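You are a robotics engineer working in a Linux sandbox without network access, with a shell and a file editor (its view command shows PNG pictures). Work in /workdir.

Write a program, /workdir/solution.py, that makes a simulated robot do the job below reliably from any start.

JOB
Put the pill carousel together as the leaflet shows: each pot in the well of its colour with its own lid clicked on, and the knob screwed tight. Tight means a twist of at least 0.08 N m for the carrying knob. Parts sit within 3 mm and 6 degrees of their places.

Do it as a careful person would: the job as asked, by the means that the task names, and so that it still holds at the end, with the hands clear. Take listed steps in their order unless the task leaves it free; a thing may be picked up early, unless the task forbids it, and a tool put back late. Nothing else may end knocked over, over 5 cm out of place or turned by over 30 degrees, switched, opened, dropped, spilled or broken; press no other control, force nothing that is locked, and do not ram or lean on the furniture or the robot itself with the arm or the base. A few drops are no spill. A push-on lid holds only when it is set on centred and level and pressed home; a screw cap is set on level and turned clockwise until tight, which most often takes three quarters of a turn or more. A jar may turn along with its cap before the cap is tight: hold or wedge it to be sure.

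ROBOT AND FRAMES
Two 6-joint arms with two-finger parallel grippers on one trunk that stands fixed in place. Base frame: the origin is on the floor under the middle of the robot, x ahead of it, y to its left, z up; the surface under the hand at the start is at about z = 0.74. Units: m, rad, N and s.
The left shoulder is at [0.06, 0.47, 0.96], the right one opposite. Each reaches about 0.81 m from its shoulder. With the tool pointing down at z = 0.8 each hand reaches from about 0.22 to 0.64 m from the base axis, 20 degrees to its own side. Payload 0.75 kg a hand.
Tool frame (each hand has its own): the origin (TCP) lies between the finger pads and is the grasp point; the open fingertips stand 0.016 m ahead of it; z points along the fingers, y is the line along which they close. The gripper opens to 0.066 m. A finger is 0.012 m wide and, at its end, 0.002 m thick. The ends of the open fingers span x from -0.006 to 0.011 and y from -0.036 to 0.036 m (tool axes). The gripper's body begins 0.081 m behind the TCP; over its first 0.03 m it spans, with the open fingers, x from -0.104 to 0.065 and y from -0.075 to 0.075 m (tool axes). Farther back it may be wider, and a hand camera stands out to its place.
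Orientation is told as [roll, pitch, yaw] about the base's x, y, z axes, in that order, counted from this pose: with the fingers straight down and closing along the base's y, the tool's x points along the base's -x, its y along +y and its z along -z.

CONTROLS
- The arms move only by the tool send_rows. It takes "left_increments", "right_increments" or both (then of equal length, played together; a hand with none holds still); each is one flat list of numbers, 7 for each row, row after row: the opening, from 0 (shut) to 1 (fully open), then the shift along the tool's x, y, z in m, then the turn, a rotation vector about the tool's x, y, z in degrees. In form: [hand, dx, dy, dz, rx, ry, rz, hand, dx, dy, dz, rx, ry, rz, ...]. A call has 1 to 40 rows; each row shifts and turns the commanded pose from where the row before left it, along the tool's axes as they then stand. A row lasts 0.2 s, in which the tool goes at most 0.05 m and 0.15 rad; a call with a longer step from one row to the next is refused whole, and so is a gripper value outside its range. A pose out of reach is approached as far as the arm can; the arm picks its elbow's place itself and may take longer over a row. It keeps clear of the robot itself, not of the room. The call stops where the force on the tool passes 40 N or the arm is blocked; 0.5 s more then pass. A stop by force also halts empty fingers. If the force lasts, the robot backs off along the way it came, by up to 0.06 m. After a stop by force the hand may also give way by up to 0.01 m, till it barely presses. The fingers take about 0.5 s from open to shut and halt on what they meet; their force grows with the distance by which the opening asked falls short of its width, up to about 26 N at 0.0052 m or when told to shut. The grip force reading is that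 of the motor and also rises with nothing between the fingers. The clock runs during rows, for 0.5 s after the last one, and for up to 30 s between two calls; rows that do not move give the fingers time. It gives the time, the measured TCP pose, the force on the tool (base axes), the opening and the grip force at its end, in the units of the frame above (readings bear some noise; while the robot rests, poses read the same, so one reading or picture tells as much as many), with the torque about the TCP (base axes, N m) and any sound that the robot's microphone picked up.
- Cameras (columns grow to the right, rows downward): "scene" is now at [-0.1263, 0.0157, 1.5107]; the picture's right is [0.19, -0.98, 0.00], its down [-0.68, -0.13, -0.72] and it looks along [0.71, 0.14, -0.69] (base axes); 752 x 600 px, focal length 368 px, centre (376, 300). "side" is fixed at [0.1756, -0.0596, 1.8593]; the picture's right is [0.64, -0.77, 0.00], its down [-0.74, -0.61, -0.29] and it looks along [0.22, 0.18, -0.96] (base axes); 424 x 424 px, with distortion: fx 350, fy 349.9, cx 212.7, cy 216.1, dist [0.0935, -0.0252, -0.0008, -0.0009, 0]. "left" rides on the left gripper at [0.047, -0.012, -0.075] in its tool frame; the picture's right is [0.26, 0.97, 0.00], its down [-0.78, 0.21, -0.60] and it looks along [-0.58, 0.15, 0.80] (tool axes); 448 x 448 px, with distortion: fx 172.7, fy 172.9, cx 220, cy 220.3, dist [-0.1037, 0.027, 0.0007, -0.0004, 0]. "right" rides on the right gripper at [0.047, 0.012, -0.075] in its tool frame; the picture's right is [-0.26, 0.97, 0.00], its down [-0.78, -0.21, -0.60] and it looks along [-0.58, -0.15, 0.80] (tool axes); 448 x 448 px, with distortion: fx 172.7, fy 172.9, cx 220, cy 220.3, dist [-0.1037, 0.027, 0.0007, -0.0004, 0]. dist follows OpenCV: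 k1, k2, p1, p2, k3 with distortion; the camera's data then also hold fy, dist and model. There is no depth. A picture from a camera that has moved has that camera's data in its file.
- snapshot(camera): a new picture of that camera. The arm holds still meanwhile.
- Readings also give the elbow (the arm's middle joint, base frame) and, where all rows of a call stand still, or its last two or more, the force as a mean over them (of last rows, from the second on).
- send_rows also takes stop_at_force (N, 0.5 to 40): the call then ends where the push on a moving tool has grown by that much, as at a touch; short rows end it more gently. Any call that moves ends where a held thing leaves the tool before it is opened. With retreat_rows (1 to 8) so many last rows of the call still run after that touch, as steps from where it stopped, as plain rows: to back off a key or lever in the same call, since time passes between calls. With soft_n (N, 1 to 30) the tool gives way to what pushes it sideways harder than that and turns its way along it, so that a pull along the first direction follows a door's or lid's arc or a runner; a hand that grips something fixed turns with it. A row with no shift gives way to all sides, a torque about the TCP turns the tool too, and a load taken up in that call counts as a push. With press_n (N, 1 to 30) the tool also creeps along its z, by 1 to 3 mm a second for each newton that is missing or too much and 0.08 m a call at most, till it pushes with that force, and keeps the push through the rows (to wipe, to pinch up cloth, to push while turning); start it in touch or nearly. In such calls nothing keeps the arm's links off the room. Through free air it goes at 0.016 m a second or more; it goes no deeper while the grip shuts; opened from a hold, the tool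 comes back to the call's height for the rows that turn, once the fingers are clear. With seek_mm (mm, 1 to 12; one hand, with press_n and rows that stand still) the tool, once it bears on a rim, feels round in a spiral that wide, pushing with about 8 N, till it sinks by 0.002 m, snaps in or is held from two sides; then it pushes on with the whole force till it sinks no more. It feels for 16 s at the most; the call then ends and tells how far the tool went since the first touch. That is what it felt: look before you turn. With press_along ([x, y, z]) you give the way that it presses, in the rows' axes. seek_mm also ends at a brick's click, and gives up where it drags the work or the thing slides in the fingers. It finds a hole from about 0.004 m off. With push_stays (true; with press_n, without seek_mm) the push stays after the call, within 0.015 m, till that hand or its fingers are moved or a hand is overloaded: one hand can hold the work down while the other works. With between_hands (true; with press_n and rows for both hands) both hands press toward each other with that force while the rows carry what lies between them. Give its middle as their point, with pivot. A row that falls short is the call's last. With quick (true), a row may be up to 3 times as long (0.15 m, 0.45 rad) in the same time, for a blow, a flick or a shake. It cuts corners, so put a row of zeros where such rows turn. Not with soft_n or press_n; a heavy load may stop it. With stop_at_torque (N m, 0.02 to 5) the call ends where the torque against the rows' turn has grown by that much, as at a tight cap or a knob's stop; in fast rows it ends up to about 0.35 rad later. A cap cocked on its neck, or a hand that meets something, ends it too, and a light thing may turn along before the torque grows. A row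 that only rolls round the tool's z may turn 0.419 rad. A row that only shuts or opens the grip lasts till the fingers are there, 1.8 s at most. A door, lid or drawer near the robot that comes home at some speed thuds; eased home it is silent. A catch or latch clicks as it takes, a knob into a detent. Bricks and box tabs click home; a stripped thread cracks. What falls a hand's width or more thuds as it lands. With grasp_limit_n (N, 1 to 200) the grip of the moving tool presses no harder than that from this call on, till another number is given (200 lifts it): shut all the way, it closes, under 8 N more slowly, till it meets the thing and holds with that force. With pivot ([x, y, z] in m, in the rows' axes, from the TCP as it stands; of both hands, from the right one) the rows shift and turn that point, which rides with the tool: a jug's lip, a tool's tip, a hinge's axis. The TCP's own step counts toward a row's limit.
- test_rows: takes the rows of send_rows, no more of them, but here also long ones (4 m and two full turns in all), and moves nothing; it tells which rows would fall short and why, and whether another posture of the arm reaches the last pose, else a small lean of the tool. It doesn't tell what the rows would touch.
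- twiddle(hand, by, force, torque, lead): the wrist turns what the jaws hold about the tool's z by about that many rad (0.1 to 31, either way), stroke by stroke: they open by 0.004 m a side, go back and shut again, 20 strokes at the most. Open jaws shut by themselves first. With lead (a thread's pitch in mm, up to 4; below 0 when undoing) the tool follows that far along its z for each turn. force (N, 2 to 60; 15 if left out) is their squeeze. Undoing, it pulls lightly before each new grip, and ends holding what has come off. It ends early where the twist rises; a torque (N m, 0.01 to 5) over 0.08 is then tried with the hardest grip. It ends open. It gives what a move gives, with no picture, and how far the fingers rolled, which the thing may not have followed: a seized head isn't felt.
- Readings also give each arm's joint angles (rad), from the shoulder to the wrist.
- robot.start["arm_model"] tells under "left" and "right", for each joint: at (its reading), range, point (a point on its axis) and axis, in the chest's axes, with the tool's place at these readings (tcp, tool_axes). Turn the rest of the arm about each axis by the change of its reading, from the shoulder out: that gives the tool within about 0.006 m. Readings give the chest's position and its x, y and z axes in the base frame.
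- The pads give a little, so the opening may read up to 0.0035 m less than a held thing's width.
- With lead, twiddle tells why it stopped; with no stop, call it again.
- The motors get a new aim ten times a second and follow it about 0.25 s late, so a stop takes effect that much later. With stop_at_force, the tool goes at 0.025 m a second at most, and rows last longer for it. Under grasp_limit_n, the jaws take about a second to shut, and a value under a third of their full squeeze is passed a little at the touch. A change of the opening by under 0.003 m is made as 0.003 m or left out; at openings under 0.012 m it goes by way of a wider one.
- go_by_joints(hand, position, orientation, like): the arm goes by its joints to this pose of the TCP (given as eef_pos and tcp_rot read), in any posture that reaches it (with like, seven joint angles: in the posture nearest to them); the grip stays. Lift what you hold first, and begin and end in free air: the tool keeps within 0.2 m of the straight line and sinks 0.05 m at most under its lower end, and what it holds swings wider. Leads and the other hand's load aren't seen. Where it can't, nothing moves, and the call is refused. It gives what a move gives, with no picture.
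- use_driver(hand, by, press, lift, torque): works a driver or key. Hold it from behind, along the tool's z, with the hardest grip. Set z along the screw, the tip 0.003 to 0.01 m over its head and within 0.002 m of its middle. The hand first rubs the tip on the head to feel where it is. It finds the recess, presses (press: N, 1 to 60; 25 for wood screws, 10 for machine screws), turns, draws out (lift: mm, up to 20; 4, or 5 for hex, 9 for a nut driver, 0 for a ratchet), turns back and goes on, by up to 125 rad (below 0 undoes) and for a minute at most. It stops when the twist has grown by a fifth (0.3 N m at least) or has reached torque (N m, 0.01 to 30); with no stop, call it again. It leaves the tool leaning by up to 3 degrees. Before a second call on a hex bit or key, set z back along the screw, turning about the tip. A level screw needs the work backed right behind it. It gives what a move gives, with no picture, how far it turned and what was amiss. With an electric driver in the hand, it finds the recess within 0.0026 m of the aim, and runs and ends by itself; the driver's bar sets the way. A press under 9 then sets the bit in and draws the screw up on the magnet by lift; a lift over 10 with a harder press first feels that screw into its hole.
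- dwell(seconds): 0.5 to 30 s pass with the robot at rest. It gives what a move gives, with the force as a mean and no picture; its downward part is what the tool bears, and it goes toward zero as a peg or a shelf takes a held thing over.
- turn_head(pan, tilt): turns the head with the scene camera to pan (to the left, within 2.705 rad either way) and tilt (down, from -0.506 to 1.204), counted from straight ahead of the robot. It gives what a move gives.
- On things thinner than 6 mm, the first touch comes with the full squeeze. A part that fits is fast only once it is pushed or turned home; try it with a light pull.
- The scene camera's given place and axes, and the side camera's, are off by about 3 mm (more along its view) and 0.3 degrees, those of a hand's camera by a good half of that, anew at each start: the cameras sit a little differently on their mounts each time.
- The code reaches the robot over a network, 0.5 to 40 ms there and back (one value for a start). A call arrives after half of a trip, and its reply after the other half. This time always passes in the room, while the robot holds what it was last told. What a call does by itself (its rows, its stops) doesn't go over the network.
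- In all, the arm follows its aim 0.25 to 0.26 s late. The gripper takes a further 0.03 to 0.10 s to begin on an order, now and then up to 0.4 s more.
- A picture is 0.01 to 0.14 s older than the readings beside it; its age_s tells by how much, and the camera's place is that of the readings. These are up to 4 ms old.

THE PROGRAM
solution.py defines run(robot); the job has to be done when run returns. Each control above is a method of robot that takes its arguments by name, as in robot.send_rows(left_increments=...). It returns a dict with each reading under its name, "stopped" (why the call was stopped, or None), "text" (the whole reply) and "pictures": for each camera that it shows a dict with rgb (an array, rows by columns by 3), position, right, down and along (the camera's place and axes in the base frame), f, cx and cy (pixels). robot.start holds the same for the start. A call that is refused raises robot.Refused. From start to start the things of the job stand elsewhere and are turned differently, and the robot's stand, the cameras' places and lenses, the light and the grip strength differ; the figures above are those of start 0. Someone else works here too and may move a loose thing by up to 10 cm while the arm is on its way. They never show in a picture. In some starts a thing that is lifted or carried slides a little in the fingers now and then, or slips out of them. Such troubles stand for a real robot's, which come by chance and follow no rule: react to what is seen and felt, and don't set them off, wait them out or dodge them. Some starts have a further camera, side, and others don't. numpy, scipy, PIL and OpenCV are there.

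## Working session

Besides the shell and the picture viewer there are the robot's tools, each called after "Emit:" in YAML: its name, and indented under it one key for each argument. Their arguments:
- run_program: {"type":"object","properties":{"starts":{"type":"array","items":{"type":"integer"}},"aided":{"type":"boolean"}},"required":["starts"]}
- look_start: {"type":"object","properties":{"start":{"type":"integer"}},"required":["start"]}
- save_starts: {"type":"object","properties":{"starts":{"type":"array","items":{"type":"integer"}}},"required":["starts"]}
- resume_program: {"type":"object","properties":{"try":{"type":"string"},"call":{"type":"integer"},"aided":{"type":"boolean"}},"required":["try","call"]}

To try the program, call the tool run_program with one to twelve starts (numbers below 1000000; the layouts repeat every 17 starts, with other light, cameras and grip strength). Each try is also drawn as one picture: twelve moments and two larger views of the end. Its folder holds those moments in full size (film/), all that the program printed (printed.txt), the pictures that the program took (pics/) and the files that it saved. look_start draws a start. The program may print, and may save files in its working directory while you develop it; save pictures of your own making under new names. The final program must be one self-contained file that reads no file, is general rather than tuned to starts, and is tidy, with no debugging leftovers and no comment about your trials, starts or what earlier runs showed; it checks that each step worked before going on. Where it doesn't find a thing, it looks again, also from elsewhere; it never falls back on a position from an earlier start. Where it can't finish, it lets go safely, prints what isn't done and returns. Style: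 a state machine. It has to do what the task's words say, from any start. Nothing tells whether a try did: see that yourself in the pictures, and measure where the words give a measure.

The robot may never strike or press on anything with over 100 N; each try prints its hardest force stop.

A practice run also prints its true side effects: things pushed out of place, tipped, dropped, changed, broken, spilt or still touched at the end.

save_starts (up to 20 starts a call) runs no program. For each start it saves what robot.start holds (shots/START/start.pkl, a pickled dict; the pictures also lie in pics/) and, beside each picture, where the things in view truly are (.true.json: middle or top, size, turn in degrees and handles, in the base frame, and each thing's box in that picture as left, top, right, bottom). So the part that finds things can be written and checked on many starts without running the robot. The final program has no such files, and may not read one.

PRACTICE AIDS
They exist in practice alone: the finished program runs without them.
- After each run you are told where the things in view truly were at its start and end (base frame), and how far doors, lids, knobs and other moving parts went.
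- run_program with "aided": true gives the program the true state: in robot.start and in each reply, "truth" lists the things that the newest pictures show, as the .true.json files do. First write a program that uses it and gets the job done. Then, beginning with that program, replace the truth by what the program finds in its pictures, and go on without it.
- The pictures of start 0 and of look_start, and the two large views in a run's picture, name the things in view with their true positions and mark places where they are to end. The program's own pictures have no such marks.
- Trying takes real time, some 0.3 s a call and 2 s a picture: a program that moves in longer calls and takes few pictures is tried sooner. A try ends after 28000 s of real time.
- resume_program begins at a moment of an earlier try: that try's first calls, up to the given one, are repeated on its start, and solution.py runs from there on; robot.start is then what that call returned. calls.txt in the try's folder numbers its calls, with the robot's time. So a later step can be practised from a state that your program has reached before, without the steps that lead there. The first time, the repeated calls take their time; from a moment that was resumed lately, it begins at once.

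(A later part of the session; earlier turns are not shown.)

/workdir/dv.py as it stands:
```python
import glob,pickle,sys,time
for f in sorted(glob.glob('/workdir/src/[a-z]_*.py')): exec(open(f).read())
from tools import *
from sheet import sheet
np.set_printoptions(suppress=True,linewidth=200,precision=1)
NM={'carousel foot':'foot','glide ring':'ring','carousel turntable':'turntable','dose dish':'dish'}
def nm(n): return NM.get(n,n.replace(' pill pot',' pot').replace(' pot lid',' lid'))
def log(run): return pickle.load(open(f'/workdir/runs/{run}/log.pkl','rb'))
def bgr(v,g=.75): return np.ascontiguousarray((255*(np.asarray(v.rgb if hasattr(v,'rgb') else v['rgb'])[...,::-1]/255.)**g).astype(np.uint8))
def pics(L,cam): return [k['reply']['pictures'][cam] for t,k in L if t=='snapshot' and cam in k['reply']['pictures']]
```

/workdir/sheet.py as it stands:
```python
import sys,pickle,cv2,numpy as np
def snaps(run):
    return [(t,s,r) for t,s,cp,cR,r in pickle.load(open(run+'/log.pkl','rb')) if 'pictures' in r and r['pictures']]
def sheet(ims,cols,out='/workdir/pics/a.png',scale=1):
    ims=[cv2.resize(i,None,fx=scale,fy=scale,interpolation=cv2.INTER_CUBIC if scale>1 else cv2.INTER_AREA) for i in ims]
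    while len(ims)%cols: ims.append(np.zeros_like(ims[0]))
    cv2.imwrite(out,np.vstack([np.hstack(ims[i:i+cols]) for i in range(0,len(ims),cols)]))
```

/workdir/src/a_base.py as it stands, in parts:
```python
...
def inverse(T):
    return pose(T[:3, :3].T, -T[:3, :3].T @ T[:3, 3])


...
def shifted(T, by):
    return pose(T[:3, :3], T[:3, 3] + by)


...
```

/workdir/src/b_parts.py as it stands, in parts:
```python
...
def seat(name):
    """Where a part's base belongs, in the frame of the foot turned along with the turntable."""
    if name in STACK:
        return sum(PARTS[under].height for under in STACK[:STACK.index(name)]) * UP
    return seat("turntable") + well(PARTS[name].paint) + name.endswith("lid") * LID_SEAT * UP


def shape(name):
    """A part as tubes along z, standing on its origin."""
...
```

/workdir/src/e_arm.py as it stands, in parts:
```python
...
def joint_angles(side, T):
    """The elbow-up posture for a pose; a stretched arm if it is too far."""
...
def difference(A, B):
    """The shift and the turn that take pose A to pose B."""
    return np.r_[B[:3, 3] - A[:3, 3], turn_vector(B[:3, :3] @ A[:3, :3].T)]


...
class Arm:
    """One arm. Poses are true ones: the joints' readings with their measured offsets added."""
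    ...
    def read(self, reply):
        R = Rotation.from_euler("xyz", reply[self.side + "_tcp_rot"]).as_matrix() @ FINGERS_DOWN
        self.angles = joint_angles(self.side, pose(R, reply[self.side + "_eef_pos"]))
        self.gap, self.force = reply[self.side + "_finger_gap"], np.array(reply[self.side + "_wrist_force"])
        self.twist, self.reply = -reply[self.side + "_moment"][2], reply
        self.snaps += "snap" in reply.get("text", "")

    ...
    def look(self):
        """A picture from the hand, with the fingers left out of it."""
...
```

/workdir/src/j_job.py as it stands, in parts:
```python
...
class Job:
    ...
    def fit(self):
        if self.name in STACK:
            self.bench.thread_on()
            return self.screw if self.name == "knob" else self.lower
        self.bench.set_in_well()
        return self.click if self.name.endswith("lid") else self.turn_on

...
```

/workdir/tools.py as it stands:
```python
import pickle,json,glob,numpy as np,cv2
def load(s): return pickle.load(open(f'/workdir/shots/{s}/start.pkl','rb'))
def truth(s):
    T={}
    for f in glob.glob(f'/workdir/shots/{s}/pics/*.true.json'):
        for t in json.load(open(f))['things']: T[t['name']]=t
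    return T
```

```bash
cd /workdir && ls -l --time-style=+%T runs/012_start*/log.pkl | awk '{print $6,$7}'; rm -rf runs/012_start1/pics runs/012_start1/state_0[2-9]*.pkl runs/012_start1/state_1*.pkl; cat > m17.py <<'E'
exec(open('/workdir/dv.py').read())
def entries(run):
    """yield (tag, note, view) with the picture taken just before"""
    L=log(run);pic=None
    for t,k in L:
        if t=='snapshot': pic=list(k['reply']['pictures'].values())[0]
        if t in('locate','hold'): yield t,k,pic
def view_of(k,pic,st):
    a=Arm.__new__(Arm);a.__dict__.update([x for x in st['arms'] if x['side']==k['side']][0]);a.gap=k['gap']
    class R:
        def snapshot(s,camera): return {'pictures':{camera:pic}}
    a.robot=R();T=k['cam']@inverse(a.mount);a.angles=joint_angles(a.side,T)-a.offsets
    return a.look()
def state(run): return pickle.load(open(sorted(glob.glob(f'/workdir/runs/{run}/state_*.pkl'))[0],'rb'))
if __name__=='__main__':
  for s in (0,2,3,5,6,7):
    run=f'012_start{s}';t,k,pic=list(entries(run))[-1];v=view_of(k,pic,state(run))
    T=shifted(k['T'],seat('knob'));f=fit(v,T,shape('knob'),tilt=1e-4,slide=1e-4,rise=.01,search=0)
    print(s,f.quality,difference(T,f.T)[:3]*1e3)
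E
python3 m17.py
```

```text
10:53:08 runs/012_start0/log.pkl
10:52:34 runs/012_start2/log.pkl
10:54:27 runs/012_start3/log.pkl
10:54:04 runs/012_start4/log.pkl
10:52:00 runs/012_start5/log.pkl
10:54:19 runs/012_start6/log.pkl
10:52:25 runs/012_start7/log.pkl
0 0.8904109589041096 [-0.1  0.   2.3]
2 0.6901408450704225 [-0.1 -0.   3. ]
3 0.6197183098591549 [-0.2 -0.1  1.9]
5 0.8648648648648649 [0.  0.  1.6]
6 0.8028169014084507 [0.  0.1 2.1]
7 0.8620689655172413 [0.2 0.2 3.1]
```

```bash
cd /workdir && ls && wc -l src/*.py exp/*.py && cat build.sh
```

```text
__pycache__
build.sh
dv.py
ex2.py
ex3.py
exlib.py
exp
kin.py
layouts.pkl
m1.py
m10.py
m11.py
m12.py
m13.py
m14.py
m15.py
m16.py
m17.py
m2.py
m3.py
m4.py
m5.py
m6.py
m7.py
m8.py
m9.py
pics
poses.pkl
runs
sheet.py
shots
solution.py
src
start0
t10.py
t11.py
t12.py
t13.py
t2.py
t3.py
t4.py
t5.py
t6.py
t7.py
t8.py
t9.py
t_survey.py
tools.py
   99 src/a_base.py
   63 src/b_parts.py
  219 src/c_vision.py
  125 src/d_survey.py
   52 src/dev.py
  187 src/e_arm.py
   66 src/f_calib.py
   72 src/g_room.py
  190 src/h_bench.py
  294 src/i_hands.py
  190 src/j_job.py
  126 src/vis0.py
   20 exp/calib.py
   32 exp/e1.py
   37 exp/e2.py
    2 exp/full.py
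    2 exp/short.py
 1776 total
#!/bin/bash
# build.sh            -> final solution.py ; build.sh exp/x.py -> dev build
cd /workdir
python3 - "$@" <<'PY'
import sys,glob
parts=[open(f).read().strip('\n') for f in sorted(glob.glob('src/[a-z]_*.py'))]
if len(sys.argv)>1: parts+=[open('src/dev.py').read()]+[open(f).read() for f in sys.argv[1:]]
open('solution.py','w').write('\n\n\n'.join(parts)+'\n')
PY
python3 -m py_compile solution.py && wc -l solution.py
```

```bash
cd /workdir && cat src/a_base.py src/b_parts.py src/c_vision.py
```

```text
import itertools
from collections import namedtuple

import cv2
import numpy as np
from scipy.optimize import least_squares
from scipy.spatial.transform import Rotation

# ---------------------------------------------------------------- geometry

UP = np.array([0.0, 0.0, 1.0])
FINGERS_DOWN = np.diag([-1.0, 1.0, -1.0])


def turn(vector):
    return Rotation.from_rotvec(vector).as_matrix()


def turn_vector(R):
    return Rotation.from_matrix(R).as_rotvec()


def about_y(a):
    c, s = np.cos(a), np.sin(a)
    return np.array([[c, 0, s], [0, 1, 0], [-s, 0, c]])


def about_z(a):
    c, s = np.cos(a), np.sin(a)
    return np.array([[c, -s, 0], [s, c, 0], [0, 0, 1]])


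def pose(R=np.eye(3), p=(0, 0, 0)):
    T = np.eye(4)
    T[:3, :3], T[:3, 3] = R, p
    return T


def inverse(T):
    return pose(T[:3, :3].T, -T[:3, :3].T @ T[:3, 3])


def apply(T, points):
    return np.asarray(points) @ T[:3, :3].T + T[:3, 3]


def shifted(T, by):
    return pose(T[:3, :3], T[:3, 3] + by)


def between(A, B, share):
    R = turn(share * turn_vector(B[:3, :3] @ A[:3, :3].T)) @ A[:3, :3]
    return pose(R, A[:3, 3] + share * (B[:3, 3] - A[:3, 3]))


def swung(T, centre, angle):
    """T turned about the upright axis through centre."""
    c = np.array([centre[0], centre[1], 0.0])
    return pose(about_z(angle), c) @ pose(p=-c) @ T


def length(v):
    return np.linalg.norm(v, axis=-1)


def bearing(v):
    return np.arctan2(v[1], v[0])


def heading(angle):
    return np.stack([np.cos(angle), np.sin(angle), np.zeros_like(angle)], -1)


def wrapped(angle):
    return (angle + np.pi) % (2 * np.pi) - np.pi


def slant(T):
    """The angle between a pose's z and the vertical."""
    return np.arccos(np.clip(T[2, 2], -1, 1))


def aimed(yaw, lean):
    """Tool axes: fingers down, their tips leaning forward toward yaw."""
    return about_z(yaw) @ about_y(-lean) @ FINGERS_DOWN


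class Setback(Exception):
    """A step did not work out; it may be tried again."""




class Stopped(Setback):
    """The robot cut a move short."""


class Moved(Setback):
    """A part was found a little away from the place that the plan was made for."""
# ---------------------------------------------------------------- the kit

TABLE = 0.74
Tube = namedtuple("Tube", "paint r z0 z1 bore x y", defaults=(0.0, 0.0, 0.0))
Part = namedtuple("Part", "paint r height grip_r grip_z")  # grip_z: how high above its base the fingertips stay

COLOURS = ("green", "yellow", "orange", "red", "pink", "purple", "blue")  # the leaflet's order, anticlockwise
WELL_STEP = 2 * np.pi / len(COLOURS)
WELL_CIRCLE, WELL_RIM, PLATE, LID_SEAT = 0.067, 0.0128, 0.0045, 0.0262
FOOT_RIM, HUB, SPINDLE, SPINDLE_TIP, THREAD = 0.0117, 0.015, 0.004, 0.131, 0.012

PARTS = {  # in the leaflet's order
    "foot": Part("steel", 0.08, 0.016, SPINDLE, 0.075),
    "ring": Part("black", 0.0275, 0.008, 0.0275, 0.001),
    "turntable": Part("white", 0.098, 0.028, HUB, 0.01),
    **{c + " pot": Part(c, 0.0208, 0.034, 0.0208, 0.018) for c in COLOURS},
    **{c + " lid": Part(c, 0.0245, 0.0115, 0.0245, 0.0035) for c in COLOURS},
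    "long column": Part("steel", 0.0129, 0.04, 0.0129, 0.022),
    "dish": Part("white", 0.029, 0.014, 0.029, 0.003),
    "short column": Part("steel", 0.0099, 0.012, 0.0099, 0.002),
    "knob": Part("teal", 0.0173, 0.0165, 0.0173, 0.003),
}
GRIPS = {  # what else the fingers take hold of
    "spindle": Part("steel", SPINDLE, SPINDLE_TIP, SPINDLE, 0.075),
    "well": Part("white", 0.0255, WELL_RIM - PLATE, 0.0255, 0.002),
}
STACK = ("foot", "ring", "turntable", "long column", "dish", "short column", "knob")


def well(colour):
    """A well's middle on the turntable's plate."""
    return WELL_CIRCLE * heading(WELL_STEP * COLOURS.index(colour)) + PLATE * UP


def seat(name):
    """Where a part's base belongs, in the frame of the foot turned along with the turntable."""
    if name in STACK:
        return sum(PARTS[under].height for under in STACK[:STACK.index(name)]) * UP
    return seat("turntable") + well(PARTS[name].paint) + name.endswith("lid") * LID_SEAT * UP


def shape(name):
    """A part as tubes along z, standing on its origin."""
    paint, r, height = PARTS[name][:3]
    if name == "foot":
        return [Tube(paint, r, 0, FOOT_RIM), Tube("mirror", SPINDLE, FOOT_RIM, SPINDLE_TIP - THREAD),
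                Tube("thread", SPINDLE, SPINDLE_TIP - THREAD, SPINDLE_TIP)]
    if name == "turntable":
        rims = [Tube(c, 0.0255, PLATE, WELL_RIM, 0.0219, *well(c)[:2]) for c in COLOURS]
        return [Tube(paint, r, 0, PLATE), Tube(paint, HUB, PLATE, height), *rims]
    return [Tube(paint, r, 0, height)]


def moved(tubes, by):
    return [t._replace(x=t.x + by[0], y=t.y + by[1], z0=t.z0 + by[2], z1=t.z1 + by[2]) for t in tubes]


def placed(tubes, T):
    """Tubes set upright at the pose T."""
    spots = apply(T, [(t.x, t.y, 0) for t in tubes])
    return [t._replace(x=x, y=y, z0=t.z0 + T[2, 3], z1=t.z1 + T[2, 3]) for t, (x, y, _) in zip(tubes, spots)]


# ---------------------------------------------------------------- pictures

# Colours as log(red / green), log(blue / green): hue in degrees, least and greatest saturation.
PALETTE = {
    "wood": (-35, 0.45, 0.75), "grey": (130, 0.0, 0.2), "red": (-6, 1.0, 2.6), "orange": (-53, 1.1, 2.6),
    "yellow": (-83, 0.8, 3.0), "green": (-133, 0.7, 2.4), "teal": (181, 0.7, 2.4), "blue": (127, 0.85, 2.2),
    "purple": (57, 0.9, 2.3), "pink": (26, 0.5, 1.5),
}
WOOD = np.array([0.45, -0.31])
GREYS = ("black", "steel", "white", "thread", "mirror")
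Fit = namedtuple("Fit", "T quality information")


def sample(image, px):
    grid = np.asarray(px, np.float32).reshape(-1, px.shape[-2], 2)
    rows = [cv2.remap(image, g[..., 0], g[..., 1], cv2.INTER_LINEAR, borderMode=cv2.BORDER_REPLICATE)
            for g in np.array_split(grid, 1 + len(grid) // 30000)]
    return np.concatenate(rows).reshape(px.shape[:-1] + image.shape[2:])


class View:
    """A picture with its camera, and how much each pixel looks like each paint."""

    def __init__(self, picture, T=None):
        u, _, v = np.linalg.svd(np.column_stack([picture["right"], picture["down"], picture["along"]]))
        self.T = pose(u @ v, picture["position"]) if T is None else T
        self.focal = np.array([picture["f"], picture.get("fy", picture["f"])])
        self.centre = np.array([picture["cx"], picture["cy"]])
        self.distortion = np.array(picture.get("dist", np.zeros(5)), float)
        self.rgb = cv2.GaussianBlur(np.asarray(picture["rgb"], np.float32), (0, 0), 0.7)
        self.size = np.array(self.rgb.shape[1::-1])
        self.hidden = np.zeros(self.rgb.shape[:2], np.uint8)
        self.light = np.log(self.rgb + 8).mean(-1)
        logs = np.log((self.rgb + 8) / (320 - self.rgb))  # undoes the camera's squeezing of bright tones
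        self.chroma = logs[..., ::2] - logs[..., 1:2]
        self.cast, self.table_light, self.share = np.zeros(2), 4.4, {}

    @property
    def eye(self):
        return self.T[:3, 3]

    def balance(self, cast=None):
        """Take colour cast and brightness from the table top, and sort the pixels by paint."""
        spots = GRID[::2, ::2].reshape(-1, 3)
        u, v = self.pixels(spots[self.sees(spots)]).astype(int).T
        for spread in (0.25, 0.15):
            wood = length(self.chroma[v, u] - self.cast - WOOD) < spread
            if wood.sum() > 100:
                self.cast = np.median(self.chroma[v, u][wood], 0) - WOOD
                self.table_light = np.median(self.light[v, u][wood])
        if cast is not None:
            self.cast = cast
        tint, weights = self.chroma - np.float32(self.cast), {}
        for paint, (hue, least, most) in PALETTE.items():
            c, s = np.float32(heading(np.radians(hue))[:2])
            along, across = tint[..., 0] * c + tint[..., 1] * s, tint[..., 1] * c - tint[..., 0] * s
            nearest = np.clip(along, least, most)
            weights[paint] = (0.3 + ((along - nearest) / 0.15) ** 2 + (across / (0.1 + 0.1 * nearest)) ** 2) ** -2
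        weights["wood"] *= np.exp(-(np.maximum(self.light - self.table_light - 0.35, 0) / 0.12) ** 2)
        total = sum(weights.values())
        self.share = {paint: np.float32(w / total) for paint, w in weights.items()}
        self.share.update({paint: self.share["grey"] for paint in GREYS})
        return self

    def pixels(self, points):
        local = apply(inverse(self.T), points)
        x = np.clip(local[..., :2] / np.maximum(local[..., 2:], 1e-3), -3, 3)
        r2, xy = (x * x).sum(-1, keepdims=True), x[..., :1] * x[..., 1:]
        k1, k2, p1, p2, k3 = self.distortion
        bent = x * (1 + r2 * (k1 + r2 * (k2 + r2 * k3))) + 2 * xy * [p1, p2] + (r2 + 2 * x * x) * [p2, p1]
        return self.centre + self.focal * bent

    def rays(self, px):
        K = np.array([[self.focal[0], 0, self.centre[0]], [0, self.focal[1], self.centre[1]], [0, 0, 1]])
        x = cv2.undistortPointsIter(np.asarray(px, float).reshape(-1, 1, 2), K, self.distortion, None, None,
                                    (3, 12, 1e-7))[:, 0]
        rays = np.c_[x, np.ones(len(x))] @ self.T[:3, :3].T
        return rays / length(rays)[:, None]

    def sees(self, points):
        px = self.pixels(points)
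        ok = (px > 4).all(-1) & (px < self.size - 5).all(-1) & (apply(inverse(self.T), points)[..., 2] > 0.01)
        u, v = px[ok].astype(int).T
        ok[ok] = self.hidden[v, u] == 0
        return ok

    def shares(self, paints, px):
        out = np.zeros(px.shape[:-1], np.float32)
        for paint in set(paints):
            out[paints == paint] = sample(self.share[paint], px[paints == paint])
        return out

    def normals(self, points, tangents):
        along = self.pixels(points + 1e-4 * tangents) - self.pixels(points)
        return along[:, ::-1] * [1, -1] / (length(along)[:, None] + 1e-12)

    def gradients(self, points, normals):
        """How far each point's image moves along its normal, in pixels for each metre that it is shifted."""
        px = self.pixels(points)
        return np.stack([((self.pixels(points + d) - px) * normals).sum(1) for d in 1e-5 * np.eye(3)], 1) * 1e5


def first_hit(view, px, bodies):
    """For each pixel the number of the nearest tube that it shows, or -1."""
    rays = view.rays(px)
    nearest, who, number = np.full(len(rays), np.inf), np.full(len(rays), -1), 0
    for T, tubes in bodies:
        eye, d = apply(inverse(T), view.eye), rays @ T[:3, :3]
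        a = (d[:, :2] ** 2).sum(1) + 1e-12
        for t in tubes:
            o = eye - (t.x, t.y, 0)
            b, c, hits = d[:, :2] @ o[:2], o[:2] @ o[:2], []
            for z in (t.z0, t.z1):
                far = (z - o[2]) / (d[:, 2] + 1e-12)
                r2 = c + far * (2 * b + far * a)
                hits.append((far, (r2 < t.r ** 2) & (r2 >= t.bore ** 2)))
            for r, sign in ((t.r, -1), (t.bore, 1)):
                square = b * b - a * (c - r * r)
                far = (sign * np.sqrt(np.maximum(square, 0)) - b) / a
                z = o[2] + far * d[:, 2]
                hits.append((far, (square > 0) & (z > t.z0) & (z < t.z1)))
            for far, ok in hits:
                ok &= (far > 0) & (far < nearest)
                nearest[ok], who[ok] = far[ok], number
            number += 1
    return who


def outline(view, T, tubes, others=()):
    """Points of a body where its paint ends in the picture: places on the body, outward normals, paints."""
    eye, points, tangents, owners = apply(inverse(T), view.eye), [], [], []
    for i, t in enumerate(tubes):
        if t.paint == "mirror":
            continue
        axis = np.array([t.x, t.y, 0])
        e = eye - axis
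        scale = view.focal[0] / length(e - t.z1 * UP)
        angles = np.linspace(0, 2 * np.pi, int(np.clip(2 * t.r * scale, 20, 120)), endpoint=False)
        for r, z in itertools.product((t.r, t.bore) if t.bore else (t.r,), (t.z0, t.z1)):
            points.append(axis + r * heading(angles) + z * UP)
            tangents.append(heading(angles + np.pi / 2))
        count = int((t.z1 - t.z0) * scale / 3)
        if length(e[:2]) > t.r and count:
            heights = t.z0 + (t.z1 - t.z0) * (np.arange(count)[:, None] + 0.5) / count
            for sign in (-1, 1):
                points.append(axis + t.r * heading(bearing(e) + sign * np.arccos(t.r / length(e[:2]))) + heights * UP)
                tangents.append(np.tile(UP, (count, 1)))
        owners += [i] * (sum(map(len, points)) - len(owners))
    points, tangents, owners = np.vstack(points), np.vstack(tangents), np.array(owners)
    seen = view.sees(apply(T, points))
    points, tangents, owners = points[seen], tangents[seen], owners[seen]
    if not len(points):
        return points, points[:, :2], owners
    px, normals = view.pixels(apply(T, points)), view.normals(apply(T, points), tangents @ T[:3, :3].T)
    bodies = [(T, tubes), *others]
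    paints = np.array(["grey" if t.paint in GREYS else t.paint for _, ts in bodies for t in ts] + ["none"])
    hits = first_hit(view, np.vstack([px + k * normals for k in (-2, -0.15, 0.15, 2)]), bodies).reshape(4, -1)
    same = paints[hits] == paints[owners]
    forward = (hits[1] == owners) & same[0] & ~same[2] & ~same[3]
    backward = (hits[2] == owners) & same[3] & ~same[1] & ~same[0]
    normals[backward] *= -1
    keep = forward | backward
    return points[keep], normals[keep], paints[owners[keep]]


def peaks(steps, strength, merit):
    """Along each row the place of the peak of strength that has most merit, and that merit."""
    top = np.zeros(strength.shape, bool)
    top[:, 1:-1] = (strength[:, 1:-1] >= strength[:, :-2]) & (strength[:, 1:-1] > strength[:, 2:])
    merit = merit * top
    rows, k = np.arange(len(merit)), merit.argmax(1).clip(1, len(steps) - 2)
    a, b, c = strength[rows, k - 1], strength[rows, k], strength[rows, k + 1]
    return steps[k] + 0.25 * np.clip((a - c) / np.minimum(a - 2 * b + c, -1e-6), -1, 1), merit[rows, k]


def find_edges(view, px, normals, paints, reach):
    steps = np.arange(-reach - 3, reach + 3.1, 0.5)
    lines = px[:, None] + steps[:, None] * normals[:, None]
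    rgb, share = sample(view.rgb, lines), view.shares(paints, lines)
    contrast, steps = length(rgb[:, 7:-5] - rgb[:, 5:-7]), steps[6:-6]
    ends = np.maximum(share[:, 3:-9], share[:, 1:-11]) * (1 - np.minimum(share[:, 9:-3], share[:, 11:-1]))
    offset, merit = peaks(steps, contrast, ends * contrast / (contrast + 8) * np.exp(-0.5 * (steps / reach) ** 2))
    return px + offset[:, None] * normals, merit > 0.12


def fit(view, guess, tubes, others=(), tilt=0.01, spin=1e-4, slide=0.01, rise=0.01, search=20):
    """The pose at which a body's outline matches the picture. The four leeways say how far the guess may be off."""
    T, lost = guess.copy(), Fit(guess, 0.0, np.zeros((6, 6)))
    if search:
        points, normals, paints = outline(view, T, tubes, others)
        if len(points) < 8:
            return lost
        steps = np.arange(-search, search + 1, 2)
        shifts = np.array(list(itertools.product(steps, steps)))
        px, out = view.pixels(apply(T, points))[:, None] + shifts, 2.5 * normals[:, None]
        match = (view.shares(paints, px - out) * (1 - view.shares(paints, px + out))).mean(0)
        best = shifts[np.argmax(match * np.exp(-0.15 * (length(shifts) / search) ** 2))]
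        middle = apply(T, points).mean(0)
        before, after = view.rays(view.pixels(middle) + np.array([(0, 0), best]))
        T[:3, 3] += (after - before) * length(middle - view.eye)
    prior = np.diag(np.array([tilt, tilt, spin, slide, slide, rise]) ** -2.0)
    for reach, slack in ((8, 4), (6, 2.5), (4, 1.2), (3, 0.7), (2.5, 0.6)):
        points, normals, paints = outline(view, T, tubes, others)
        if len(points) < 8:
            return lost
        edges, found = find_edges(view, view.pixels(apply(T, points)), normals, paints, reach)
        for _ in range(4):
            world = apply(T, points)
            miss = ((edges - view.pixels(world)) * normals).sum(1)
            gradients = view.gradients(world, normals)
            J = np.c_[np.cross(world - T[:3, 3], gradients), gradients]
            weights = 4 * min(1, 60 / len(points)) * found / (1 + (miss / slack) ** 2)
            drift = np.r_[turn_vector(T[:3, :3] @ guess[:3, :3].T), T[:3, 3] - guess[:3, 3]]
            information = J.T @ (J * weights[:, None])
            step = np.linalg.solve(information + prior, J.T @ (weights * miss) - prior @ drift)
            T = pose(turn(step[:3]) @ T[:3, :3], T[:3, 3] + step[3:])
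    return Fit(T, float(np.mean(found & (abs(miss) < 1.2))), information)
```

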